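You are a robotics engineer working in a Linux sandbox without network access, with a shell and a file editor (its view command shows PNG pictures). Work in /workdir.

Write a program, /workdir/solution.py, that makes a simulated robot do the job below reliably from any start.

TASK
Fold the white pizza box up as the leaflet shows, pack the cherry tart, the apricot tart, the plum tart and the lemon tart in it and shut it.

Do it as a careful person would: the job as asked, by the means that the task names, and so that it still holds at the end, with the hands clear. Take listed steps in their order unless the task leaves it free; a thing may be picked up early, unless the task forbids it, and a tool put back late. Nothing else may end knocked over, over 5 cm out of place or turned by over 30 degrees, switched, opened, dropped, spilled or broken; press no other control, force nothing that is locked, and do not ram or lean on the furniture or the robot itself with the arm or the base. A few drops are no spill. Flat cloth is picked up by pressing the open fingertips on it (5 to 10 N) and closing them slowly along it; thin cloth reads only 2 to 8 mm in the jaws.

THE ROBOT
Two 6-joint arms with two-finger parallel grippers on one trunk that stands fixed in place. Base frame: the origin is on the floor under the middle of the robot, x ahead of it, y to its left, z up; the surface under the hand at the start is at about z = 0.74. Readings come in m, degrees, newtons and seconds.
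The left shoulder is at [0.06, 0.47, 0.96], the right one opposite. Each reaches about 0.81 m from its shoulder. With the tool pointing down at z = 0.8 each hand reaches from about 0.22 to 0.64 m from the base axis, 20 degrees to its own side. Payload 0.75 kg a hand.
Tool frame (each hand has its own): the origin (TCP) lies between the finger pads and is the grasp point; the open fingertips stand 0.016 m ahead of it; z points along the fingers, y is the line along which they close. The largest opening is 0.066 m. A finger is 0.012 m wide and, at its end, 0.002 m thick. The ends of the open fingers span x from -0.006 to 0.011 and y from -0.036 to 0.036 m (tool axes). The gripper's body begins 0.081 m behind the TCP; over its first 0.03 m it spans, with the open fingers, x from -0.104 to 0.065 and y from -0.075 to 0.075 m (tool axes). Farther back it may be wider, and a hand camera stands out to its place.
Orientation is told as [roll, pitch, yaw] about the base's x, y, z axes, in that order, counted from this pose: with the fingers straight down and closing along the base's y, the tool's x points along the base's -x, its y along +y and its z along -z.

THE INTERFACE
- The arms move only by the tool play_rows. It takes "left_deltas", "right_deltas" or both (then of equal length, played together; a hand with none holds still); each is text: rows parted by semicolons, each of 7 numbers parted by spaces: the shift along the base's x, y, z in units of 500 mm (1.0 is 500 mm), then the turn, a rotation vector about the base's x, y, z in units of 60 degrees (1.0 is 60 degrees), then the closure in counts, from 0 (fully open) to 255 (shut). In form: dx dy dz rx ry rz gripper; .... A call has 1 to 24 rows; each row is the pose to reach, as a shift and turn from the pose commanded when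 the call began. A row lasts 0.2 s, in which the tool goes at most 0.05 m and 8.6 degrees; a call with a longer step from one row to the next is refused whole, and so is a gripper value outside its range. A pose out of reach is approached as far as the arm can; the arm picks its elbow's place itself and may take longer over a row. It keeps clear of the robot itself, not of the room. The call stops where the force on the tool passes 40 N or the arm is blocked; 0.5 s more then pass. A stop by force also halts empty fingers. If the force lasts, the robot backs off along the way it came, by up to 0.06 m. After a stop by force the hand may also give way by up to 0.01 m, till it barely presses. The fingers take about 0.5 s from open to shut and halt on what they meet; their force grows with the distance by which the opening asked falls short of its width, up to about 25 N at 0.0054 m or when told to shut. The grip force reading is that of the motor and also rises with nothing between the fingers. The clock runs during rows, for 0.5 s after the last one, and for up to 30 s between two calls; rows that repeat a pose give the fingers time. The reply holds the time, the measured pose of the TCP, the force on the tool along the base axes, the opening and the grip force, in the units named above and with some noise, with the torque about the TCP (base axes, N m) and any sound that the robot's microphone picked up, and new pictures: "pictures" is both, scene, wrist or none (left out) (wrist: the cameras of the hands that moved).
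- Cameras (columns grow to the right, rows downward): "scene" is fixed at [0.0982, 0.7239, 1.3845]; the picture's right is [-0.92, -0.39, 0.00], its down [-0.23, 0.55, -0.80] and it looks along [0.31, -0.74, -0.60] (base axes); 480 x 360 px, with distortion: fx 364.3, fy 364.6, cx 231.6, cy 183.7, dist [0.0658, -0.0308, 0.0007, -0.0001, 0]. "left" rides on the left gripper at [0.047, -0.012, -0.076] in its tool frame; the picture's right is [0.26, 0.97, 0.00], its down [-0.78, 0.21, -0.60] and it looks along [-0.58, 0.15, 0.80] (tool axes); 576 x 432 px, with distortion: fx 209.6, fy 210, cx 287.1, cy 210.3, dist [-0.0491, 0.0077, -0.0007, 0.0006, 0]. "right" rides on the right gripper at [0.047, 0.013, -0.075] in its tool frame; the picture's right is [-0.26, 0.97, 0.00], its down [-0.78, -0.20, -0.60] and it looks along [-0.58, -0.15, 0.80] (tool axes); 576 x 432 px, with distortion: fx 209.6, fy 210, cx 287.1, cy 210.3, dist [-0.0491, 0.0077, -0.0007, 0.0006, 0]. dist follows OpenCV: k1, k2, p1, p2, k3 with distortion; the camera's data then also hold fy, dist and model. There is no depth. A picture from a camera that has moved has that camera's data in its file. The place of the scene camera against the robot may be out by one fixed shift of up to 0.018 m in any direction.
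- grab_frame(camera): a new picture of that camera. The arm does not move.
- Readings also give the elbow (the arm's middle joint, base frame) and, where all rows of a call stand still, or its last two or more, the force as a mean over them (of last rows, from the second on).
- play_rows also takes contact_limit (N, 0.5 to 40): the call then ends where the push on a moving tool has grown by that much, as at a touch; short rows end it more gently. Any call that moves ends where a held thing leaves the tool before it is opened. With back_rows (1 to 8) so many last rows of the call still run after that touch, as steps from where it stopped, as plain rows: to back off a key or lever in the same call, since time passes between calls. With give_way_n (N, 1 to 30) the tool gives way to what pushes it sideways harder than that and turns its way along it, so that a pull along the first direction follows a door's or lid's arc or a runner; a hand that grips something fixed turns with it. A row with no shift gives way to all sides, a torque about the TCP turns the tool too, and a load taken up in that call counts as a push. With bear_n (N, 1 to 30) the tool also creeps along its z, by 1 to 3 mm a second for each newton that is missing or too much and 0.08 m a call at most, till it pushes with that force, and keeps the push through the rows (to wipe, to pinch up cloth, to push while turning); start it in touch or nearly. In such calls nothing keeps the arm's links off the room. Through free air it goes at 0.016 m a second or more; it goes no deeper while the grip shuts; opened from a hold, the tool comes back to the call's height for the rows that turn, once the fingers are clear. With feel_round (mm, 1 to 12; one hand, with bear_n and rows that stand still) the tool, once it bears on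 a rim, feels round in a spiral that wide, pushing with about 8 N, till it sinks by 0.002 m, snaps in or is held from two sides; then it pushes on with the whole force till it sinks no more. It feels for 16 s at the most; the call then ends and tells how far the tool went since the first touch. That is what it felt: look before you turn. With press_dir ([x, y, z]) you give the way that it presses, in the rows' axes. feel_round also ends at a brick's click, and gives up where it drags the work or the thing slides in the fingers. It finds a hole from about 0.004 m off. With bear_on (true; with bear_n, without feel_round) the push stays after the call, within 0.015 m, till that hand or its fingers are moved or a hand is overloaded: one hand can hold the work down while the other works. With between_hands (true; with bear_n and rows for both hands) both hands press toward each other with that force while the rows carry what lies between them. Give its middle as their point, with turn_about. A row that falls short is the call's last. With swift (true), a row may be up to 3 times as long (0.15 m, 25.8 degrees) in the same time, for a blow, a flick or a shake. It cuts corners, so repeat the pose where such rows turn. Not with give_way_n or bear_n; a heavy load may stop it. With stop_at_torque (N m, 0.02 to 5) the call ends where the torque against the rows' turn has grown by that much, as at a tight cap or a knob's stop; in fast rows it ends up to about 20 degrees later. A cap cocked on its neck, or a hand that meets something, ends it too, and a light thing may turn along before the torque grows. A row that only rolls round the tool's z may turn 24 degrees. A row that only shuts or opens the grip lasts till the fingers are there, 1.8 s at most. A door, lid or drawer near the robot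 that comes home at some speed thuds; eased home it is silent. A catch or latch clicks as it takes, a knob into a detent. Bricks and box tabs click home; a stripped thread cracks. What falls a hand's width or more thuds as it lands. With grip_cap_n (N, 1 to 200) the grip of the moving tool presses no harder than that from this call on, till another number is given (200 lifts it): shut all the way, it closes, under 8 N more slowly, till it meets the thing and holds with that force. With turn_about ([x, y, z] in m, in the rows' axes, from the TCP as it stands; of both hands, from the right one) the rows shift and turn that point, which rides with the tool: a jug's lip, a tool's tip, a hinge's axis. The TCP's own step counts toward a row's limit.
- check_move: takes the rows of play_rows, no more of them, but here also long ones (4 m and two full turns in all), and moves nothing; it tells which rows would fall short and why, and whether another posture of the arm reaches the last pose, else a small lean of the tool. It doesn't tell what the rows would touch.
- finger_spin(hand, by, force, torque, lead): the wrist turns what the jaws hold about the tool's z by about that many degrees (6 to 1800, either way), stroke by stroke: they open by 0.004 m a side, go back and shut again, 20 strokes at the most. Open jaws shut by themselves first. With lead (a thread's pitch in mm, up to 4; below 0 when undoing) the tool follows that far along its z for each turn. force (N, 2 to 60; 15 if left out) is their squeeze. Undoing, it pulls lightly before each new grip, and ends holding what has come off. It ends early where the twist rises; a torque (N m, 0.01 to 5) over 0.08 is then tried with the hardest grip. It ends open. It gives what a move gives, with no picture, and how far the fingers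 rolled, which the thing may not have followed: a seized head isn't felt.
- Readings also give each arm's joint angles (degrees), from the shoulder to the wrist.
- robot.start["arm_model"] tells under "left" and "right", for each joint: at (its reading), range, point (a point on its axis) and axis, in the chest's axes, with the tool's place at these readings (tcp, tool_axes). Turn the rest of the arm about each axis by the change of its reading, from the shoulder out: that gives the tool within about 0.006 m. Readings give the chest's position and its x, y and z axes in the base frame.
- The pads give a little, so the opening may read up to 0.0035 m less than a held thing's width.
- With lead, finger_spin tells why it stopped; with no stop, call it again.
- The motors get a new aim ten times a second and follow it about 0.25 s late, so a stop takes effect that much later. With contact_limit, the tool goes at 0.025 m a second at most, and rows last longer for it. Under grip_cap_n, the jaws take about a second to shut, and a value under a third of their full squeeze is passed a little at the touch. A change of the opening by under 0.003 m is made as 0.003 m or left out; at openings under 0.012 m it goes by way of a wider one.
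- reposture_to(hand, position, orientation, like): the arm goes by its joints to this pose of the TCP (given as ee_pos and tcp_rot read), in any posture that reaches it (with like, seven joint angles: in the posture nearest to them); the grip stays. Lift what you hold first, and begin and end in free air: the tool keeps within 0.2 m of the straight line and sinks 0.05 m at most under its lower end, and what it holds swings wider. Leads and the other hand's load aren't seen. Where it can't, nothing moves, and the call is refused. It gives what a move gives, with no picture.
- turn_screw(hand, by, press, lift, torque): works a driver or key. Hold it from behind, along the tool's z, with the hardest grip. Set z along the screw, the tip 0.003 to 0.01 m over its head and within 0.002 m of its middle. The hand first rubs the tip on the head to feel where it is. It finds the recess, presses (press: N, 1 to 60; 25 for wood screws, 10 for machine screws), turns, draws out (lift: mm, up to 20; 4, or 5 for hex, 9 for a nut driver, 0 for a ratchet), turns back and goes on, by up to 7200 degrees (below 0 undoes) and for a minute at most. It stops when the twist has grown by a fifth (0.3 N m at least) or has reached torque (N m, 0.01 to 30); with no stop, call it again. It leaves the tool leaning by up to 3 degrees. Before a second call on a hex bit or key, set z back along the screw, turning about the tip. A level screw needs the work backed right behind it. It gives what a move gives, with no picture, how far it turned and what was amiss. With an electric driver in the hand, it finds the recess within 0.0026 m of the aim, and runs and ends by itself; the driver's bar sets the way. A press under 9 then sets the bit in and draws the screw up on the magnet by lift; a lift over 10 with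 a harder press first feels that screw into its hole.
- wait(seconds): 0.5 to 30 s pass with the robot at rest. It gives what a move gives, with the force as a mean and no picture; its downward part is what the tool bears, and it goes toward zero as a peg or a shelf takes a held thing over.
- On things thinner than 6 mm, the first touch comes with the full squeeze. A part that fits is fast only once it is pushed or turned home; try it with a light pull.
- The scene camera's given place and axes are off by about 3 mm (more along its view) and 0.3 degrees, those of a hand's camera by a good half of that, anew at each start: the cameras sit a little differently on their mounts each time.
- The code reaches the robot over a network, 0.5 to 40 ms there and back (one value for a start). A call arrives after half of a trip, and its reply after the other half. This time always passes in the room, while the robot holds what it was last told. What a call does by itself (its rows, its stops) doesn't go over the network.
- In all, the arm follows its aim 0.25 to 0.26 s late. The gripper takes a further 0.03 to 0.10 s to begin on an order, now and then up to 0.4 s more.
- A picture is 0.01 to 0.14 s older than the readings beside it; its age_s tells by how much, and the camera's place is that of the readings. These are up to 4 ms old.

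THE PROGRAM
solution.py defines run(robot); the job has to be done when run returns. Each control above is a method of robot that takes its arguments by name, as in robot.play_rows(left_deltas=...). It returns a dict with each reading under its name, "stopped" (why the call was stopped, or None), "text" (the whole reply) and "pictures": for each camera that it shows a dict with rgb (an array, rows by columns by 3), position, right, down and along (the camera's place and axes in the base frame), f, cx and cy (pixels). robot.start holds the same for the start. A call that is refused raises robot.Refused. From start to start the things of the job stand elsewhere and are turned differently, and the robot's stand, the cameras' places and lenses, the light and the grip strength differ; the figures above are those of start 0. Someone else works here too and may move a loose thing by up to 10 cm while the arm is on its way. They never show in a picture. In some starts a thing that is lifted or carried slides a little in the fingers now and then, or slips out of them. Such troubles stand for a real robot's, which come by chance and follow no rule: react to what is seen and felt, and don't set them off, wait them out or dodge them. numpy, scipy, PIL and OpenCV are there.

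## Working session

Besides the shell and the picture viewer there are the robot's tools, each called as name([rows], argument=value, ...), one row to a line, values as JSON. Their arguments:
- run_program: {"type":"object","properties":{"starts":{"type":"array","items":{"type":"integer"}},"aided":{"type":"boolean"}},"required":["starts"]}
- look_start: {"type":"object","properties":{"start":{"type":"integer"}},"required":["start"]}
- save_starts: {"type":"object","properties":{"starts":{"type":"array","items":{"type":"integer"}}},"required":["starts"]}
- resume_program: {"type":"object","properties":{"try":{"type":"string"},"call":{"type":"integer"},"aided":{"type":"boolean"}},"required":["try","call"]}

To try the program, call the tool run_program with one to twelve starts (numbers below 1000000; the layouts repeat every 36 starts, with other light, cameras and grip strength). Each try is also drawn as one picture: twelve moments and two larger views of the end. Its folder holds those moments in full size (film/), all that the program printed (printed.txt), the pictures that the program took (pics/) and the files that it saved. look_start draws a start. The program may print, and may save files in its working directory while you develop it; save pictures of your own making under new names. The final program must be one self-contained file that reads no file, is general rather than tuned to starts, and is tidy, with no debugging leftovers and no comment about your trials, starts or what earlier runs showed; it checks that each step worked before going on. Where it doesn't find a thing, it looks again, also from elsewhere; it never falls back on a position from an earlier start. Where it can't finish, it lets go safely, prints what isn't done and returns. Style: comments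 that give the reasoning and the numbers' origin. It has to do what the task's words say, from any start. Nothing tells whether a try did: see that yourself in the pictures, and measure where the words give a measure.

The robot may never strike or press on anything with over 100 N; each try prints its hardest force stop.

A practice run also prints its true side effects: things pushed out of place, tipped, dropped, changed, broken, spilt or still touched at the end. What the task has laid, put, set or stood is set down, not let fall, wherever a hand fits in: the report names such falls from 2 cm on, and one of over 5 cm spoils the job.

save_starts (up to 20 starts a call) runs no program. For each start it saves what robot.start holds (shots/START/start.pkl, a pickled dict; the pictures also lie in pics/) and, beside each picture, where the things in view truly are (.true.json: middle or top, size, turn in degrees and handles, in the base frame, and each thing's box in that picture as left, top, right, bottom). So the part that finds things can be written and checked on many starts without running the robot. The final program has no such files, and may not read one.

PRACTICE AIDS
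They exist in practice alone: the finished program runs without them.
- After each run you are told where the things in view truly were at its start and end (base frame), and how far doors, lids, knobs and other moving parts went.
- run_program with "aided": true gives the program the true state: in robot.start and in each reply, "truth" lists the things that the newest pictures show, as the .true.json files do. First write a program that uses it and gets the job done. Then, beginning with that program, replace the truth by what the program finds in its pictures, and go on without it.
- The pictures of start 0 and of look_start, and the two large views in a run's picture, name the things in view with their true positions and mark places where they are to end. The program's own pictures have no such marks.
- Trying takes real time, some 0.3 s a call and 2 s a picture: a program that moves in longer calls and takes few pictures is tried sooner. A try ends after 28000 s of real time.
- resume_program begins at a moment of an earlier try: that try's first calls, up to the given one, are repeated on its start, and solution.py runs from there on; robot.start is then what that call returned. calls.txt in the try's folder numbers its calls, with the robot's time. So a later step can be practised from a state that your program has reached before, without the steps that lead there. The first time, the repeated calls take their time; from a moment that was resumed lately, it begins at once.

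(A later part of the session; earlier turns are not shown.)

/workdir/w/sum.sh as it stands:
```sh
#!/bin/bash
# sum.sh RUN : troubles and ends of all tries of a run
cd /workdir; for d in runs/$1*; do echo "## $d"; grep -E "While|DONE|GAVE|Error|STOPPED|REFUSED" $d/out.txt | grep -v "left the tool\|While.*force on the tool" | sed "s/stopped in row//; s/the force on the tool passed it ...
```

run_program(starts=[174,175,176,177,178,179,180,181,182,183,184,187], aided=true)

```text
start 174: the program ran to its end; ended at 1328 s after 738 calls; force stops 0; side effects: none; picture: runs/150_start174/film.png
truly, at the start (base frame, m): white pizza box middle [0.328, 0.085, 0.741], turned -9.0 degrees; cherry tart middle [0.336, 0.513, 0.751], turned 115.0 degrees; white pizza box inside top [0.328, 0.086, 0.743], turned -9.0 degrees; apricot tart middle [0.286, -0.371, 0.751], turned 92.0 degrees; lemon tart middle [0.355, -0.232, 0.751], turned -160.0 degrees; white pizza box wall top middle [0.305, -0.062, 0.741], turned to -0.0 degrees (shut 90.0, open 0.0); white pizza box inner wall middle [0.301, -0.088, 0.741], turned to 0.0 degrees (shut 90.0, open 0.0); white pizza box front wall middle [0.309, -0.035, 0.741], turned to -0.0 degrees (shut 90.0, open 0.0); white pizza box right front ear middle [0.423, -0.054, 0.741], turned to -0.0 degrees (shut 90.0, open 0.0); white pizza box left front ear middle [0.195, -0.018, 0.741], turned to -0.0 degrees (shut 90.0, open 0.0); white pizza box right side middle [0.442, 0.067, 0.741], turned to 0.0 degrees (shut 90.0, open 0.0); white pizza box lid middle [0.364, 0.318, 0.741], turned to 0.0 degrees (shut 90.0, open 0.0); white pizza box left side middle [0.214, 0.103, 0.741], turned to 0.0 degrees (shut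 90.0, open 0.0); white pizza box left lid wing middle [0.26, 0.338, 0.741], turned to 0.0 degrees (shut 90.0, open 0.0); white pizza box back wall middle [0.346, 0.204, 0.741], turned to -0.0 degrees (shut 90.0, open 0.0); white pizza box right lid wing middle [0.469, 0.305, 0.741], turned to 0.0 degrees (shut 90.0, open 0.0)
truly, at the end (base frame, m): white pizza box inside top [0.421, -0.034, 0.743], turned -2.0 degrees; white pizza box wall top middle [0.417, -0.129, 0.79], turned to 84.9 degrees (shut 90.0, open 0.0); white pizza box front wall middle [0.417, -0.132, 0.766], turned to 89.4 degrees (shut 90.0, open 0.0); white pizza box inner wall middle [0.417, -0.125, 0.766], turned to 94.2 degrees (shut 90.0, open 0.0); white pizza box back wall middle [0.424, 0.062, 0.766], turned to 87.5 degrees (shut 90.0, open 0.0)
truly, parts that move: white pizza box wall top turns from 90 (shut) to 0 (open) degrees: -0 at the start, -0.3 to 107.8 on the way, 84.9 at the end; white pizza box inner wall turns from 90 (shut) to 0 (open) degrees: 0 at the start, 0 to 109.6 on the way, 94.2 at the end; white pizza box front wall turns from 90 (shut) to 0 (open) degrees: -0 at the start, -0.2 to 90.2 on the way, 89.4 at the end; white pizza box right front ear turns from 90 (shut) to 0 (open) degrees: -0 at the start, -8.1 to 147.1 on the way, 89.6 at the end; white pizza box left front ear turns from 90 (shut) to 0 (open) degrees: -0 at the start, -8.6 to 148.3 on the way, 89.6 at the end; white pizza box right side turns from 90 (shut) to 0 (open) degrees: 0 at the start, 0 to 140.9 on the way, 89.6 at the end; white pizza box lid turns from 90 (shut) to 0 (open) degrees: 0 at the start, -1.4 to 94.6 on the way, 94.6 at the end; white pizza box left side turns from 90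 (shut) to 0 (open) degrees: 0 at the start, 0 to 141 on the way, 89.6 at the end

start 175: the program ran to its end; ended at 1292 s after 735 calls; force stops 0; side effects: none; picture: runs/150_start175/film.png
truly, at the start (base frame, m): white pizza box middle [0.427, -0.055, 0.741], turned 18.0 degrees; cherry tart middle [0.532, 0.363, 0.751], turned -45.0 degrees; white pizza box inside top [0.426, -0.053, 0.743], turned 18.0 degrees; apricot tart middle [0.287, -0.313, 0.751], turned -149.0 degrees; plum tart middle [0.314, 0.398, 0.751], turned 106.0 degrees; lemon tart middle [0.531, -0.364, 0.751], turned -101.0 degrees; white pizza box lid middle [0.355, 0.17, 0.741], turned to 0.0 degrees (shut 90.0, open 0.0); white pizza box right lid wing middle [0.455, 0.205, 0.741], turned to 0.0 degrees (shut 90.0, open 0.0); white pizza box back wall middle [0.39, 0.06, 0.741], turned to -0.0 degrees (shut 90.0, open 0.0); white pizza box lid flap middle [0.321, 0.276, 0.741], turned to 0.0 degrees (shut 90.0, open 0.0); white pizza box left lid wing middle [0.253, 0.141, 0.741], turned to 0.0 degrees (shut 90.0, open 0.0); white pizza box right back ear middle [0.5, 0.095, 0.741], turned to 0.0 degrees (shut 90.0, open 0.0); white pizza box left back ear middle [0.28, 0.025, 0.741], turned to 0.0 degrees (shut 90.0, open 0.0); white pizza box left side middle [0.317, -0.09, 0.741], turned to 0.0 degrees (shut 90.0, open 0.0); white pizza box right side middle [0.537, -0.02, 0.741], turned to 0.0 degrees (shut 90.0, open 0.0); white pizza box left front ear middle [0.354, -0.207, 0.741], turned to -0.0 degrees (shut 90.0, open 0.0)
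truly, at the end (base frame, m): white pizza box inside top [0.416, -0.038, 0.743], turned -6.0 degrees; white pizza box wall top middle [0.406, -0.133, 0.79], turned to 84.0 degrees (shut 90.0, open 0.0); white pizza box front wall middle [0.406, -0.136, 0.766], turned to 89.4 degrees (shut 90.0, open 0.0); white pizza box inner wall middle [0.406, -0.129, 0.767], turned to 95.1 degrees (shut 90.0, open 0.0)
truly, parts that move: white pizza box lid turns from 90 (shut) to 0 (open) degrees: 0 at the start, -1.3 to 94.6 on the way, 94.6 at the end; white pizza box right lid wing turns from 90 (shut) to 0 (open) degrees: 0 at the start, 0 to 158.9 on the way, 87.8 at the end; white pizza box back wall turns from 90 (shut) to 0 (open) degrees: -0 at the start, -0.6 to 90.5 on the way, 87.5 at the end; white pizza box lid flap turns from 90 (shut) to 0 (open) degrees: 0 at the start, 0 to 107 on the way, 85.1 at the end; white pizza box left lid wing turns from 90 (shut) to 0 (open) degrees: 0 at the start, 0 to 160.1 on the way, 88.1 at the end; white pizza box right back ear turns from 90 (shut) to 0 (open) degrees: 0 at the start, -8.3 to 169.3 on the way, 89.9 at the end; white pizza box left back ear turns from 90 (shut) to 0 (open) degrees: 0 at the start, -9.3 to 165.5 on the way, 89.4 at the end; white pizza box left side turns from 90 (shut) to 0 (open) degrees: 0 at the start, 0 to 141.6 on the way, 89.6 at the end

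start 176: the program ran to its end; ended at 1283 s after 730 calls; force stops 0; side effects: none; picture: runs/150_start176/film.png
truly, at the start (base frame, m): white pizza box middle [0.403, -0.036, 0.741], turned -20.0 degrees; cherry tart middle [0.568, 0.392, 0.751], turned 41.0 degrees; white pizza box inside top [0.404, -0.034, 0.743], turned -20.0 degrees; apricot tart middle [0.264, -0.334, 0.751], turned 112.0 degrees; plum tart middle [0.363, 0.356, 0.751], turned 31.0 degrees; lemon tart middle [0.376, -0.42, 0.751], turned -8.0 degrees; white pizza box inner wall middle [0.342, -0.2, 0.741], turned to 0.0 degrees (shut 90.0, open 0.0); white pizza box wall top middle [0.352, -0.175, 0.741], turned to -0.0 degrees (shut 90.0, open 0.0); white pizza box left lid wing middle [0.388, 0.225, 0.741], turned to 0.0 degrees (shut 90.0, open 0.0); white pizza box front wall middle [0.361, -0.149, 0.741], turned to -0.0 degrees (shut 90.0, open 0.0); white pizza box left back ear middle [0.337, 0.117, 0.741], turned to 0.0 degrees (shut 90.0, open 0.0); white pizza box right front ear middle [0.469, -0.191, 0.741], turned to -0.0 degrees (shut 90.0, open 0.0); white pizza box lid middle [0.486, 0.185, 0.741], turned to 0.0 degrees (shut 90.0, open 0.0); white pizza box back wall middle [0.445, 0.077, 0.741], turned to -0.0 degrees (shut 90.0, open 0.0); white pizza box left front ear middle [0.252, -0.111, 0.741], turned to -0.0 degrees (shut 90.0, open 0.0); white pizza box lid flap middle [0.524, 0.289, 0.741], turned to 0.0 degrees (shut 90.0, open 0.0)
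truly, at the end (base frame, m): white pizza box inside top [0.423, -0.035, 0.743], turned 0.0 degrees; white pizza box wall top middle [0.423, -0.13, 0.79], turned to 83.8 degrees (shut 90.0, open 0.0); white pizza box front wall middle [0.422, -0.134, 0.766], turned to 89.4 degrees (shut 90.0, open 0.0); white pizza box inner wall middle [0.423, -0.127, 0.767], turned to 95.3 degrees (shut 90.0, open 0.0); white pizza box back wall middle [0.424, 0.061, 0.766], turned to 87.5 degrees (shut 90.0, open 0.0)
truly, parts that move: white pizza box inner wall turns from 90 (shut) to 0 (open) degrees: 0 at the start, 0 to 108.9 on the way, 95.3 at the end; white pizza box wall top turns from 90 (shut) to 0 (open) degrees: -0 at the start, -0.6 to 106.9 on the way, 83.8 at the end; white pizza box left lid wing turns from 90 (shut) to 0 (open) degrees: 0 at the start, 0 to 162.6 on the way, 88.7 at the end; white pizza box front wall turns from 90 (shut) to 0 (open) degrees: -0 at the start, -0.2 to 90.7 on the way, 89.4 at the end; white pizza box left back ear turns from 90 (shut) to 0 (open) degrees: 0 at the start, -9.3 to 167.5 on the way, 89.6 at the end; white pizza box right front ear turns from 90 (shut) to 0 (open) degrees: -0 at the start, -7.7 to 148 on the way, 89.6 at the end; white pizza box lid turns from 90 (shut) to 0 (open) degrees: 0 at the start, -1.5 to 94.5 on the way, 94.5 at the end; white pizza box back wall turns from 90 (shut) to 0 (open) degrees: -0 at the start, -0.8 to 90.5 on the way, 87.5 at the end

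start 177: the program ran to its end; ended at 1290 s after 736 calls; force stops 1, the hardest at 40 N; side effects: none; picture: runs/150_start177/film.png
truly, at the start (base frame, m): white pizza box middle [0.399, 0.071, 0.741], turned -14.0 degrees; cherry tart middle [0.387, 0.512, 0.751], turned 152.0 degrees; white pizza box inside top [0.399, 0.072, 0.743], turned -14.0 degrees; apricot tart middle [0.458, -0.259, 0.751], turned 113.0 degrees; plum tart middle [0.555, 0.505, 0.751], turned 92.0 degrees; lemon tart middle [0.596, -0.236, 0.751], turned -19.0 degrees; white pizza box lid middle [0.454, 0.3, 0.741], turned to 0.0 degrees (shut 90.0, open 0.0); white pizza box left lid wing middle [0.352, 0.328, 0.741], turned to 0.0 degrees (shut 90.0, open 0.0); white pizza box wall top middle [0.364, -0.073, 0.741], turned to -0.0 degrees (shut 90.0, open 0.0); white pizza box front wall middle [0.37, -0.047, 0.741], turned to -0.0 degrees (shut 90.0, open 0.0); white pizza box inner wall middle [0.357, -0.1, 0.741], turned to 0.0 degrees (shut 90.0, open 0.0); white pizza box lid flap middle [0.48, 0.408, 0.741], turned to 0.0 degrees (shut 90.0, open 0.0); white pizza box left front ear middle [0.257, -0.021, 0.741], turned to -0.0 degrees (shut 90.0, open 0.0); white pizza box right front ear middle [0.482, -0.076, 0.741], turned to -0.0 degrees (shut 90.0, open 0.0); white pizza box back wall middle [0.427, 0.188, 0.741], turned to -0.0 degrees (shut 90.0, open 0.0); white pizza box right lid wing middle [0.558, 0.278, 0.741], turned to 0.0 degrees (shut 90.0, open 0.0)
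truly, at the end (base frame, m): white pizza box inside top [0.417, -0.033, 0.743], turned -1.0 degrees; white pizza box wall top middle [0.415, -0.128, 0.79], turned to 85.2 degrees (shut 90.0, open 0.0); white pizza box front wall middle [0.415, -0.132, 0.766], turned to 89.4 degrees (shut 90.0, open 0.0); white pizza box inner wall middle [0.415, -0.124, 0.766], turned to 93.9 degrees (shut 90.0, open 0.0); white pizza box back wall middle [0.419, 0.063, 0.766], turned to 87.5 degrees (shut 90.0, open 0.0)
truly, parts that move: white pizza box lid turns from 90 (shut) to 0 (open) degrees: 0 at the start, -1.4 to 94.6 on the way, 94.6 at the end; white pizza box left lid wing turns from 90 (shut) to 0 (open) degrees: 0 at the start, 0 to 161.8 on the way, 88.2 at the end; white pizza box wall top turns from 90 (shut) to 0 (open) degrees: -0 at the start, -0.3 to 107.5 on the way, 85.2 at the end; white pizza box front wall turns from 90 (shut) to 0 (open) degrees: -0 at the start, -0.2 to 90 on the way, 89.4 at the end; white pizza box inner wall turns from 90 (shut) to 0 (open) degrees: 0 at the start, 0 to 108.8 on the way, 93.9 at the end; white pizza box lid flap turns from 90 (shut) to 0 (open) degrees: 0 at the start, 0 to 103.5 on the way, 85.1 at the end; white pizza box left front ear turns from 90 (shut) to 0 (open) degrees: -0 at the start, -7 to 152.4 on the way, 89.6 at the end; white pizza box right front ear turns from 90 (shut) to 0 (open) degrees: -0 at the start, -7 to 149.6 on the way, 89.6 at the end

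start 178: the program ran to its end; ended at 1374 s after 778 calls; force stops 1, the hardest at 40 N; side effects: none; picture: runs/150_start178/film.png
truly, at the start (base frame, m): white pizza box middle [0.396, -0.008, 0.741], turned 27.0 degrees; cherry tart middle [0.436, 0.47, 0.751], turned -63.0 degrees; white pizza box inside top [0.395, -0.007, 0.743], turned 27.0 degrees; apricot tart middle [0.326, -0.285, 0.751], turned -58.0 degrees; plum tart middle [0.508, 0.316, 0.751], turned -179.0 degrees; lemon tart middle [0.471, -0.334, 0.751], turned 26.0 degrees; white pizza box left front ear middle [0.349, -0.17, 0.741], turned to -0.0 degrees (shut 90.0, open 0.0); white pizza box wall top middle [0.464, -0.14, 0.741], turned to -0.0 degrees (shut 90.0, open 0.0); white pizza box front wall middle [0.451, -0.116, 0.741], turned to -0.0 degrees (shut 90.0, open 0.0); white pizza box inner wall middle [0.476, -0.164, 0.741], turned to -0.0 degrees (shut 90.0, open 0.0); white pizza box left side middle [0.293, -0.061, 0.741], turned to 0.0 degrees (shut 90.0, open 0.0); white pizza box right lid wing middle [0.38, 0.253, 0.741], turned to 0.0 degrees (shut 90.0, open 0.0); white pizza box lid middle [0.288, 0.202, 0.741], turned to 0.0 degrees (shut 90.0, open 0.0); white pizza box right back ear middle [0.443, 0.151, 0.741], turned to 0.0 degrees (shut 90.0, open 0.0); white pizza box back wall middle [0.341, 0.099, 0.741], turned to -0.0 degrees (shut 90.0, open 0.0); white pizza box right front ear middle [0.555, -0.064, 0.741], turned to -0.0 degrees (shut 90.0, open 0.0)
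truly, at the end (base frame, m): white pizza box inside top [0.421, -0.035, 0.743], turned -4.0 degrees; white pizza box wall top middle [0.414, -0.13, 0.79], turned to 84.6 degrees (shut 90.0, open 0.0); white pizza box front wall middle [0.413, -0.134, 0.766], turned to 89.4 degrees (shut 90.0, open 0.0); white pizza box inner wall middle [0.414, -0.127, 0.767], turned to 94.5 degrees (shut 90.0, open 0.0); white pizza box back wall middle [0.427, 0.06, 0.766], turned to 88.0 degrees (shut 90.0, open 0.0)
truly, parts that move: white pizza box left front ear turns from 90 (shut) to 0 (open) degrees: -0 at the start, -8.9 to 150.4 on the way, 89.6 at the end; white pizza box wall top turns from 90 (shut) to 0 (open) degrees: -0 at the start, -0.6 to 105.3 on the way, 84.6 at the end; white pizza box front wall turns from 90 (shut) to 0 (open) degrees: -0 at the start, -0.2 to 89.9 on the way, 89.4 at the end; white pizza box inner wall turns from 90 (shut) to 0 (open) degrees: -0 at the start, -0 to 108.8 on the way, 94.5 at the end; white pizza box left side turns from 90 (shut) to 0 (open) degrees: 0 at the start, 0 to 141.2 on the way, 89.5 at the end; white pizza box right lid wing turns from 90 (shut) to 0 (open) degrees: 0 at the start, 0 to 158.4 on the way, 87.8 at the end; white pizza box lid turns from 90 (shut) to 0 (open) degrees: 0 at the start, -1.4 to 94.1 on the way, 94.1 at the end; white pizza box right back ear turns from 90 (shut) to 0 (open) degrees: 0 at the start, -7.5 to 168.6 on the way, 90.4 at the end

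start 179: the program ran to its end; ended at 1222 s after 701 calls; force stops 0; side effects: none; picture: runs/150_start179/film.png
truly, at the start (base frame, m): white pizza box middle [0.469, -0.01, 0.741], turned -1.0 degrees; cherry tart middle [0.325, 0.421, 0.751], turned -89.0 degrees; white pizza box inside top [0.469, -0.009, 0.743], turned -1.0 degrees; apricot tart middle [0.417, -0.323, 0.751], turned 71.0 degrees; plum tart middle [0.648, 0.419, 0.751], turned -123.0 degrees; lemon tart middle [0.547, -0.35, 0.751], turned 40.0 degrees; white pizza box left back ear middle [0.355, 0.111, 0.741], turned to 0.0 degrees (shut 90.0, open 0.0); white pizza box left lid wing middle [0.366, 0.23, 0.741], turned to 0.0 degrees (shut 90.0, open 0.0); white pizza box left front ear middle [0.351, -0.131, 0.741], turned to -0.0 degrees (shut 90.0, open 0.0); white pizza box left side middle [0.353, -0.009, 0.741], turned to 0.0 degrees (shut 90.0, open 0.0); white pizza box back wall middle [0.47, 0.11, 0.741], turned to -0.0 degrees (shut 90.0, open 0.0); white pizza box lid middle [0.472, 0.226, 0.741], turned to 0.0 degrees (shut 90.0, open 0.0); white pizza box front wall middle [0.467, -0.131, 0.741], turned to -0.0 degrees (shut 90.0, open 0.0); white pizza box wall top middle [0.467, -0.159, 0.741], turned to -0.0 degrees (shut 90.0, open 0.0); white pizza box inner wall middle [0.466, -0.186, 0.741], turned to 0.0 degrees (shut 90.0, open 0.0); white pizza box lid flap middle [0.473, 0.337, 0.741], turned to 0.0 degrees (shut 90.0, open 0.0)
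truly, at the end (base frame, m): white pizza box inside top [0.416, -0.034, 0.743], turned -2.0 degrees; white pizza box wall top middle [0.413, -0.129, 0.79], turned to 86.0 degrees (shut 90.0, open 0.0); white pizza box front wall middle [0.413, -0.132, 0.766], turned to 89.4 degrees (shut 90.0, open 0.0); white pizza box inner wall middle [0.413, -0.125, 0.766], turned to 93.1 degrees (shut 90.0, open 0.0); pizza box leaflet middle [0.731, -0.146, 0.873], turned -94.0 degrees; white pizza box back wall middle [0.42, 0.062, 0.766], turned to 87.5 degrees (shut 90.0, open 0.0)
truly, parts that move: white pizza box left back ear turns from 90 (shut) to 0 (open) degrees: 0 at the start, -8.5 to 170.1 on the way, 89.4 at the end; white pizza box left lid wing turns from 90 (shut) to 0 (open) degrees: 0 at the start, 0 to 157.6 on the way, 87.8 at the end; white pizza box left front ear turns from 90 (shut) to 0 (open) degrees: -0 at the start, -8.4 to 148.1 on the way, 89.6 at the end; white pizza box left side turns from 90 (shut) to 0 (open) degrees: 0 at the start, 0 to 140.8 on the way, 89.6 at the end; white pizza box back wall turns from 90 (shut) to 0 (open) degrees: -0 at the start, -0.9 to 90.5 on the way, 87.5 at the end; white pizza box lid turns from 90 (shut) to 0 (open) degrees: 0 at the start, -1.5 to 94.6 on the way, 94.6 at the end; white pizza box front wall turns from 90 (shut) to 0 (open) degrees: -0 at the start, -0.2 to 90.1 on the way, 89.4 at the end; white pizza box wall top turns from 90 (shut) to 0 (open) degrees: -0 at the start, -0.6 to 108.1 on the way, 86 at the end

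start 180: the program ran to its end; ended at 1393 s after 785 calls; force stops 1, the hardest at 40 N; side effects: none; picture: runs/150_start180/film.png
truly, at the start (base frame, m): white pizza box middle [0.393, 0.02, 0.741], turned 28.0 degrees; cherry tart middle [0.42, 0.368, 0.751], turned 51.0 degrees; white pizza box inside top [0.392, 0.022, 0.743], turned 28.0 degrees; apricot tart middle [0.357, -0.462, 0.751], turned -123.0 degrees; plum tart middle [0.512, 0.344, 0.751], turned -88.0 degrees; lemon tart middle [0.501, -0.327, 0.751], turned -112.0 degrees; white pizza box left front ear middle [0.349, -0.142, 0.741], turned to -0.0 degrees (shut 90.0, open 0.0); white pizza box inner wall middle [0.476, -0.134, 0.741], turned to 0.0 degrees (shut 90.0, open 0.0); white pizza box wall top middle [0.463, -0.11, 0.741], turned to -0.0 degrees (shut 90.0, open 0.0); white pizza box front wall middle [0.45, -0.086, 0.741], turned to -0.0 degrees (shut 90.0, open 0.0); white pizza box left side middle [0.291, -0.034, 0.741], turned to 0.0 degrees (shut 90.0, open 0.0); white pizza box back wall middle [0.336, 0.127, 0.741], turned to -0.0 degrees (shut 90.0, open 0.0); white pizza box lid middle [0.281, 0.228, 0.741], turned to 0.0 degrees (shut 90.0, open 0.0); white pizza box right front ear middle [0.553, -0.033, 0.741], turned to -0.0 degrees (shut 90.0, open 0.0); white pizza box right back ear middle [0.437, 0.181, 0.741], turned to 0.0 degrees (shut 90.0, open 0.0); white pizza box left back ear middle [0.234, 0.071, 0.741], turned to 0.0 degrees (shut 90.0, open 0.0)
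truly, at the end (base frame, m): white pizza box inside top [0.411, -0.046, 0.743], turned -5.0 degrees; white pizza box wall top middle [0.402, -0.141, 0.79], turned to 85.4 degrees (shut 90.0, open 0.0); white pizza box front wall middle [0.402, -0.144, 0.766], turned to 89.4 degrees (shut 90.0, open 0.0); white pizza box inner wall middle [0.403, -0.137, 0.766], turned to 93.8 degrees (shut 90.0, open 0.0)
truly, parts that move: white pizza box left front ear turns from 90 (shut) to 0 (open) degrees: -0 at the start, -9.6 to 143.6 on the way, 89.6 at the end; white pizza box inner wall turns from 90 (shut) to 0 (open) degrees: 0 at the start, 0 to 108.8 on the way, 93.8 at the end; white pizza box wall top turns from 90 (shut) to 0 (open) degrees: -0 at the start, -0.3 to 105.8 on the way, 85.4 at the end; white pizza box front wall turns from 90 (shut) to 0 (open) degrees: -0 at the start, -0.2 to 91 on the way, 89.4 at the end; white pizza box left side turns from 90 (shut) to 0 (open) degrees: 0 at the start, 0 to 141.9 on the way, 89.6 at the end; white pizza box back wall turns from 90 (shut) to 0 (open) degrees: -0 at the start, -0.4 to 90.5 on the way, 87.5 at the end; white pizza box lid turns from 90 (shut) to 0 (open) degrees: 0 at the start, -1.4 to 94.6 on the way, 94.6 at the end; white pizza box right front ear turns from 90 (shut) to 0 (open) degrees: -0 at the start, -9.5 to 154.7 on the way, 89.6 at the end

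start 181: the program ran to its end; ended at 1249 s after 700 calls; force stops 1, the hardest at 40 N; side effects: none; picture: runs/150_start181/film.png
truly, at the start (base frame, m): white pizza box middle [0.447, 0.033, 0.741], turned -12.0 degrees; cherry tart middle [0.525, 0.468, 0.751], turned 136.0 degrees; white pizza box inside top [0.447, 0.035, 0.743], turned -12.0 degrees; apricot tart middle [0.426, -0.368, 0.751], turned -85.0 degrees; plum tart middle [0.664, 0.479, 0.751], turned 150.0 degrees; lemon tart middle [0.674, -0.166, 0.751], turned -100.0 degrees; white pizza box left back ear middle [0.359, 0.175, 0.741], turned to 0.0 degrees (shut 90.0, open 0.0); white pizza box back wall middle [0.472, 0.151, 0.741], turned to -0.0 degrees (shut 90.0, open 0.0); white pizza box left lid wing middle [0.393, 0.29, 0.741], turned to 0.0 degrees (shut 90.0, open 0.0); white pizza box left side middle [0.334, 0.057, 0.741], turned to 0.0 degrees (shut 90.0, open 0.0); white pizza box lid middle [0.496, 0.264, 0.741], turned to 0.0 degrees (shut 90.0, open 0.0); white pizza box left front ear middle [0.309, -0.062, 0.741], turned to -0.0 degrees (shut 90.0, open 0.0); white pizza box right back ear middle [0.585, 0.127, 0.741], turned to 0.0 degrees (shut 90.0, open 0.0); white pizza box wall top middle [0.416, -0.112, 0.741], turned to -0.0 degrees (shut 90.0, open 0.0); white pizza box front wall middle [0.422, -0.085, 0.741], turned to -0.0 degrees (shut 90.0, open 0.0); white pizza box inner wall middle [0.411, -0.138, 0.741], turned to 0.0 degrees (shut 90.0, open 0.0)
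truly, at the end (base frame, m): white pizza box inside top [0.415, -0.043, 0.743], turned -5.0 degrees; white pizza box wall top middle [0.407, -0.138, 0.79], turned to 84.0 degrees (shut 90.0, open 0.0); white pizza box front wall middle [0.407, -0.141, 0.766], turned to 89.4 degrees (shut 90.0, open 0.0); white pizza box inner wall middle [0.407, -0.134, 0.767], turned to 95.2 degrees (shut 90.0, open 0.0)
truly, parts that move: white pizza box left back ear turns from 90 (shut) to 0 (open) degrees: 0 at the start, -8.7 to 163.2 on the way, 89.6 at the end; white pizza box back wall turns from 90 (shut) to 0 (open) degrees: -0 at the start, -0.4 to 90.5 on the way, 87.5 at the end; white pizza box left lid wing turns from 90 (shut) to 0 (open) degrees: 0 at the start, 0 to 158.6 on the way, 88.7 at the end; white pizza box left side turns from 90 (shut) to 0 (open) degrees: 0 at the start, 0 to 141.1 on the way, 89.6 at the end; white pizza box lid turns from 90 (shut) to 0 (open) degrees: 0 at the start, -1.4 to 94.6 on the way, 94.6 at the end; white pizza box left front ear turns from 90 (shut) to 0 (open) degrees: -0 at the start, -8.6 to 149.7 on the way, 89.6 at the end; white pizza box right back ear turns from 90 (shut) to 0 (open) degrees: 0 at the start, -7.5 to 169 on the way, 89.6 at the end; white pizza box wall top turns from 90 (shut) to 0 (open) degrees: -0 at the start, -0.4 to 108 on the way, 84 at the end

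start 182: the program ran to its end; ended at 1257 s after 722 calls; force stops 0; side effects: none; picture: runs/150_start182/film.png
truly, at the start (base frame, m): white pizza box middle [0.36, -0.073, 0.741], turned -30.0 degrees; cherry tart middle [0.381, 0.299, 0.751], turned -134.0 degrees; white pizza box inside top [0.36, -0.071, 0.743], turned -30.0 degrees; apricot tart middle [0.424, -0.364, 0.751], turned -151.0 degrees; plum tart middle [0.563, 0.414, 0.751], turned 55.0 degrees; lemon tart middle [0.577, -0.314, 0.751], turned 36.0 degrees; white pizza box right front ear middle [0.397, -0.237, 0.741], turned to -0.0 degrees (shut 90.0, open 0.0); white pizza box front wall middle [0.299, -0.177, 0.741], turned to -0.0 degrees (shut 90.0, open 0.0); white pizza box wall top middle [0.285, -0.201, 0.741], turned to -0.0 degrees (shut 90.0, open 0.0); white pizza box inner wall middle [0.271, -0.224, 0.741], turned to 0.0 degrees (shut 90.0, open 0.0); white pizza box right side middle [0.459, -0.131, 0.741], turned to 0.0 degrees (shut 90.0, open 0.0); white pizza box left back ear middle [0.321, 0.089, 0.741], turned to 0.0 degrees (shut 90.0, open 0.0); white pizza box left side middle [0.26, -0.014, 0.741], turned to 0.0 degrees (shut 90.0, open 0.0); white pizza box left lid wing middle [0.389, 0.187, 0.741], turned to 0.0 degrees (shut 90.0, open 0.0); white pizza box back wall middle [0.421, 0.031, 0.741], turned to -0.0 degrees (shut 90.0, open 0.0); white pizza box right back ear middle [0.52, -0.028, 0.741], turned to 0.0 degrees (shut 90.0, open 0.0)
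truly, at the end (base frame, m): white pizza box inside top [0.415, -0.035, 0.743], turned -2.0 degrees; white pizza box wall top middle [0.413, -0.131, 0.79], turned to 85.3 degrees (shut 90.0, open 0.0); white pizza box front wall middle [0.413, -0.134, 0.766], turned to 89.4 degrees (shut 90.0, open 0.0); white pizza box inner wall middle [0.413, -0.127, 0.766], turned to 93.8 degrees (shut 90.0, open 0.0)
truly, parts that move: white pizza box right front ear turns from 90 (shut) to 0 (open) degrees: -0 at the start, -7.4 to 146.1 on the way, 89.6 at the end; white pizza box front wall turns from 90 (shut) to 0 (open) degrees: -0 at the start, -0.2 to 89.9 on the way, 89.4 at the end; white pizza box wall top turns from 90 (shut) to 0 (open) degrees: -0 at the start, -0.3 to 108.5 on the way, 85.3 at the end; white pizza box inner wall turns from 90 (shut) to 0 (open) degrees: 0 at the start, 0 to 108.9 on the way, 93.8 at the end; white pizza box right side turns from 90 (shut) to 0 (open) degrees: 0 at the start, 0 to 140.5 on the way, 89.6 at the end; white pizza box left back ear turns from 90 (shut) to 0 (open) degrees: 0 at the start, -8.1 to 165.5 on the way, 89.5 at the end; white pizza box left side turns from 90 (shut) to 0 (open) degrees: 0 at the start, 0 to 140.7 on the way, 89.6 at the end; white pizza box left lid wing turns from 90 (shut) to 0 (open) degrees: 0 at the start, 0 to 158.2 on the way, 87.8 at the end

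start 183: the program ran to its end; ended at 1240 s after 716 calls; force stops 0; side effects: none; picture: runs/150_start183/film.png
truly, at the start (base frame, m): white pizza box middle [0.461, -0.013, 0.741], turned 8.0 degrees; cherry tart middle [0.581, 0.374, 0.751], turned 50.0 degrees; white pizza box inside top [0.461, -0.011, 0.743], turned 8.0 degrees; apricot tart middle [0.477, -0.272, 0.751], turned -24.0 degrees; plum tart middle [0.632, 0.461, 0.751], turned 91.0 degrees; lemon tart middle [0.484, -0.391, 0.751], turned 107.0 degrees; white pizza box left lid wing middle [0.322, 0.208, 0.741], turned to 0.0 degrees (shut 90.0, open 0.0); white pizza box lid middle [0.427, 0.221, 0.741], turned to 0.0 degrees (shut 90.0, open 0.0); white pizza box left back ear middle [0.33, 0.089, 0.741], turned to 0.0 degrees (shut 90.0, open 0.0); white pizza box back wall middle [0.444, 0.107, 0.741], turned to -0.0 degrees (shut 90.0, open 0.0); white pizza box lid flap middle [0.411, 0.331, 0.741], turned to 0.0 degrees (shut 90.0, open 0.0); white pizza box right lid wing middle [0.531, 0.239, 0.741], turned to 0.0 degrees (shut 90.0, open 0.0); white pizza box left front ear middle [0.365, -0.151, 0.741], turned to -0.0 degrees (shut 90.0, open 0.0); white pizza box right back ear middle [0.558, 0.123, 0.741], turned to 0.0 degrees (shut 90.0, open 0.0); white pizza box left side middle [0.347, -0.03, 0.741], turned to 0.0 degrees (shut 90.0, open 0.0); white pizza box front wall middle [0.479, -0.132, 0.741], turned to -0.0 degrees (shut 90.0, open 0.0)
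truly, at the end (base frame, m): white pizza box inside top [0.416, -0.036, 0.743], turned -2.0 degrees; white pizza box wall top middle [0.413, -0.131, 0.79], turned to 86.7 degrees (shut 90.0, open 0.0); white pizza box front wall middle [0.412, -0.135, 0.766], turned to 89.4 degrees (shut 90.0, open 0.0); white pizza box inner wall middle [0.413, -0.128, 0.766], turned to 92.8 degrees (shut 90.0, open 0.0); white pizza box back wall middle [0.42, 0.06, 0.766], turned to 87.5 degrees (shut 90.0, open 0.0)
truly, parts that move: white pizza box left lid wing turns from 90 (shut) to 0 (open) degrees: 0 at the start, 0 to 160.8 on the way, 89.2 at the end; white pizza box lid turns from 90 (shut) to 0 (open) degrees: 0 at the start, -1.2 to 94.6 on the way, 94.6 at the end; white pizza box left back ear turns from 90 (shut) to 0 (open) degrees: 0 at the start, -8.4 to 163.1 on the way, 89.5 at the end; white pizza box back wall turns from 90 (shut) to 0 (open) degrees: -0 at the start, -0.4 to 90.5 on the way, 87.5 at the end; white pizza box lid flap turns from 90 (shut) to 0 (open) degrees: 0 at the start, 0 to 104.3 on the way, 84.7 at the end; white pizza box right lid wing turns from 90 (shut) to 0 (open) degrees: 0 at the start, 0 to 160.6 on the way, 87.8 at the end; white pizza box left front ear turns from 90 (shut) to 0 (open) degrees: -0 at the start, -8.2 to 148.9 on the way, 89.6 at the end; white pizza box right back ear turns from 90 (shut) to 0 (open) degrees: 0 at the start, -8.1 to 168.9 on the way, 89.5 at the end

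start 184: the program ran to its end; ended at 1259 s after 719 calls; force stops 1, the hardest at 40 N; side effects: none; picture: runs/150_start184/film.png
truly, at the start (base frame, m): white pizza box middle [0.496, -0.003, 0.741], turned 8.0 degrees; cherry tart middle [0.523, 0.461, 0.751], turned 177.0 degrees; white pizza box inside top [0.496, -0.001, 0.743], turned 8.0 degrees; apricot tart middle [0.556, -0.356, 0.751], turned -143.0 degrees; plum tart middle [0.663, 0.294, 0.751], turned -128.0 degrees; lemon tart middle [0.61, -0.462, 0.751], turned 8.0 degrees; white pizza box left front ear middle [0.399, -0.14, 0.741], turned to -0.0 degrees (shut 90.0, open 0.0); white pizza box left side middle [0.382, -0.019, 0.741], turned to 0.0 degrees (shut 90.0, open 0.0); white pizza box left back ear middle [0.365, 0.1, 0.741], turned to 0.0 degrees (shut 90.0, open 0.0); white pizza box left lid wing middle [0.359, 0.22, 0.741], turned to 0.0 degrees (shut 90.0, open 0.0); white pizza box front wall middle [0.513, -0.123, 0.741], turned to -0.0 degrees (shut 90.0, open 0.0); white pizza box wall top middle [0.517, -0.15, 0.741], turned to -0.0 degrees (shut 90.0, open 0.0); white pizza box inner wall middle [0.52, -0.176, 0.741], turned to 0.0 degrees (shut 90.0, open 0.0); white pizza box back wall middle [0.48, 0.117, 0.741], turned to -0.0 degrees (shut 90.0, open 0.0); white pizza box lid middle [0.464, 0.231, 0.741], turned to 0.0 degrees (shut 90.0, open 0.0); white pizza box right front ear middle [0.628, -0.109, 0.741], turned to -0.0 degrees (shut 90.0, open 0.0)
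truly, at the end (base frame, m): white pizza box inside top [0.418, -0.03, 0.743], turned -2.0 degrees; white pizza box wall top middle [0.415, -0.125, 0.79], turned to 84.7 degrees (shut 90.0, open 0.0); white pizza box front wall middle [0.414, -0.129, 0.766], turned to 89.4 degrees (shut 90.0, open 0.0); white pizza box inner wall middle [0.415, -0.121, 0.767], turned to 94.4 degrees (shut 90.0, open 0.0); white pizza box back wall middle [0.422, 0.066, 0.766], turned to 87.5 degrees (shut 90.0, open 0.0)
truly, parts that move: white pizza box left front ear turns from 90 (shut) to 0 (open) degrees: -0 at the start, -8.4 to 146.6 on the way, 89.6 at the end; white pizza box left side turns from 90 (shut) to 0 (open) degrees: 0 at the start, 0 to 140.9 on the way, 89.6 at the end; white pizza box left back ear turns from 90 (shut) to 0 (open) degrees: 0 at the start, -8.5 to 162.1 on the way, 89.4 at the end; white pizza box left lid wing turns from 90 (shut) to 0 (open) degrees: 0 at the start, 0 to 160.3 on the way, 88.6 at the end; white pizza box front wall turns from 90 (shut) to 0 (open) degrees: -0 at the start, -0.2 to 91.1 on the way, 89.4 at the end; white pizza box wall top turns from 90 (shut) to 0 (open) degrees: -0 at the start, -0.9 to 108.1 on the way, 84.7 at the end; white pizza box inner wall turns from 90 (shut) to 0 (open) degrees: 0 at the start, 0 to 109.1 on the way, 94.4 at the end; white pizza box back wall turns from 90 (shut) to 0 (open) degrees: -0 at the start, -0.8 to 90.5 on the way, 87.5 at the end

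start 187: the program ran to its end; ended at 1331 s after 774 calls; force stops 0; side effects: none; picture: runs/150_start187/film.png
truly, at the start (base frame, m): white pizza box middle [0.466, 0.008, 0.741], turned -176.0 degrees; cherry tart middle [0.402, 0.375, 0.751], turned -140.0 degrees; white pizza box inside top [0.466, 0.006, 0.743], turned -176.0 degrees; apricot tart middle [0.303, -0.55, 0.751], turned 148.0 degrees; plum tart middle [0.541, 0.276, 0.751], turned 121.0 degrees; lemon tart middle [0.259, -0.217, 0.751], turned 74.0 degrees; white pizza box right front ear middle [0.342, 0.122, 0.741], turned to -0.0 degrees (shut 90.0, open 0.0); white pizza box wall top middle [0.456, 0.155, 0.741], turned to -0.0 degrees (shut 90.0, open 0.0); white pizza box front wall middle [0.458, 0.128, 0.741], turned to -0.0 degrees (shut 90.0, open 0.0); white pizza box inner wall middle [0.454, 0.182, 0.741], turned to 0.0 degrees (shut 90.0, open 0.0); white pizza box right side middle [0.35, 0.0, 0.741], turned to 0.0 degrees (shut 90.0, open 0.0); white pizza box left front ear middle [0.573, 0.137, 0.741], turned to -0.0 degrees (shut 90.0, open 0.0); white pizza box left side middle [0.581, 0.015, 0.741], turned to 0.0 degrees (shut 90.0, open 0.0); white pizza box right back ear middle [0.358, -0.12, 0.741], turned to 0.0 degrees (shut 90.0, open 0.0); white pizza box back wall middle [0.473, -0.113, 0.741], turned to -0.0 degrees (shut 90.0, open 0.0); white pizza box right lid wing middle [0.375, -0.238, 0.741], turned to 0.0 degrees (shut 90.0, open 0.0)
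truly, at the end (base frame, m): white pizza box middle [0.413, 0.029, 0.741], turned -177.0 degrees; white pizza box inside top [0.413, 0.027, 0.743], turned -177.0 degrees; white pizza box wall top middle [0.409, 0.122, 0.79], turned to 88.2 degrees (shut 90.0, open 0.0); white pizza box front wall middle [0.409, 0.126, 0.766], turned to 89.4 degrees (shut 90.0, open 0.0); white pizza box back wall middle [0.417, -0.068, 0.766], turned to 87.7 degrees (shut 90.0, open 0.0)
truly, parts that move: white pizza box right front ear turns from 90 (shut) to 0 (open) degrees: -0 at the start, -8 to 148.8 on the way, 89.6 at the end; white pizza box wall top turns from 90 (shut) to 0 (open) degrees: -0 at the start, -0.6 to 107.4 on the way, 88.2 at the end; white pizza box front wall turns from 90 (shut) to 0 (open) degrees: -0 at the start, -0.2 to 90.5 on the way, 89.4 at the end; white pizza box inner wall turns from 90 (shut) to 0 (open) degrees: 0 at the start, 0 to 103.7 on the way, 91.2 at the end; white pizza box right side turns from 90 (shut) to 0 (open) degrees: 0 at the start, 0 to 140.6 on the way, 89.6 at the end; white pizza box left front ear turns from 90 (shut) to 0 (open) degrees: -0 at the start, -7.4 to 148 on the way, 89.6 at the end; white pizza box left side turns from 90 (shut) to 0 (open) degrees: 0 at the start, 0 to 140.4 on the way, 89.6 at the end; white pizza box right back ear turns from 90 (shut) to 0 (open) degrees: 0 at the start, -8.1 to 165.3 on the way, 89.4 at the end
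```

```bash
cd /workdir && bash w/sum.sh 150 10
```

```text
## runs/150_start174
      1 DONE 734 pics 159 real 1273 {'front': 89, 'top': 85, 'inner': 94, 'back': 88, 'lid': 95, 'flap': 85, 
## runs/150_start175
      1 DONE 731 pics 158 real 1216 {'front': 89, 'top': 84, 'inner': 95, 'back': 88, 'lid': 95, 'flap': 85, 
## runs/150_start176
      1 DONE 726 pics 161 real 1192 {'front': 89, 'top': 84, 'inner': 95, 'back': 88, 'lid': 94, 'flap': 85, 
## runs/150_start177
      1 While folding the lid's wings: the box has slid from its station.
      1 443 STOPPED ['bite', 'dbg_move']  5 (left hand): F 40 N 
      1 DONE 732 pics 162 real 1211 {'front': 89, 'top': 85, 'inner': 94, 'back': 88, 'lid': 95, 'flap': 85, 
## runs/150_start178
      1 200 STOPPED ['bite', 'dbg_move']  5 (right hand): F 40 N 
      1 DONE 774 pics 163 real 1289 {'front': 89, 'top': 85, 'inner': 94, 'back': 88, 'lid': 94, 'flap': 86, 
## runs/150_start179
      1 DONE 697 pics 156 real 1118 {'front': 89, 'top': 86, 'inner': 93, 'back': 88, 'lid': 95, 'flap': 85, 
## runs/150_start180
      1 322 STOPPED ['bite', 'dbg_move']  5 (right hand): F 40 N 
      1 DONE 781 pics 167 real 1339 {'front': 89, 'top': 85, 'inner': 94, 'back': 88, 'lid': 95, 'flap': 85, 
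## runs/150_start181
      1 471 STOPPED ['fold_over', 'dbg_move']  5 (left hand): F 40 N 
      1 DONE 696 pics 152 real 1190 {'front': 89, 'top': 84, 'inner': 95, 'back': 88, 'lid': 95, 'flap': 85, 
## runs/150_start182
      1 While placing the blank: the apricot tart has been moved.
      1 DONE 718 pics 159 real 1215 {'front': 89, 'top': 85, 'inner': 94, 'back': 88, 'lid': 95, 'flap': 85, 
## runs/150_start183
      1 DONE 712 pics 156 real 1183 {'front': 89, 'top': 87, 'inner': 93, 'back': 88, 'lid': 95, 'flap': 85, 
## runs/150_start184
      1 422 STOPPED ['bite', 'dbg_move']  5 (left hand): F 40 N 
      1 DONE 715 pics 157 real 1247 {'front': 89, 'top': 85, 'inner': 94, 'back': 88, 'lid': 95, 'flap': 85, 
## runs/150_start187
      1 While folding the lid's wings: the box has slid from its station.
      1 DONE 770 pics 177 real 1241 {'front': 89, 'top': 88, 'inner': 91, 'back': 88, 'lid': 94, 'flap': 85, 
```

```bash
cd /workdir; diff -r src src_f149 | grep -v "^Only"
```

```text
(no output)
```

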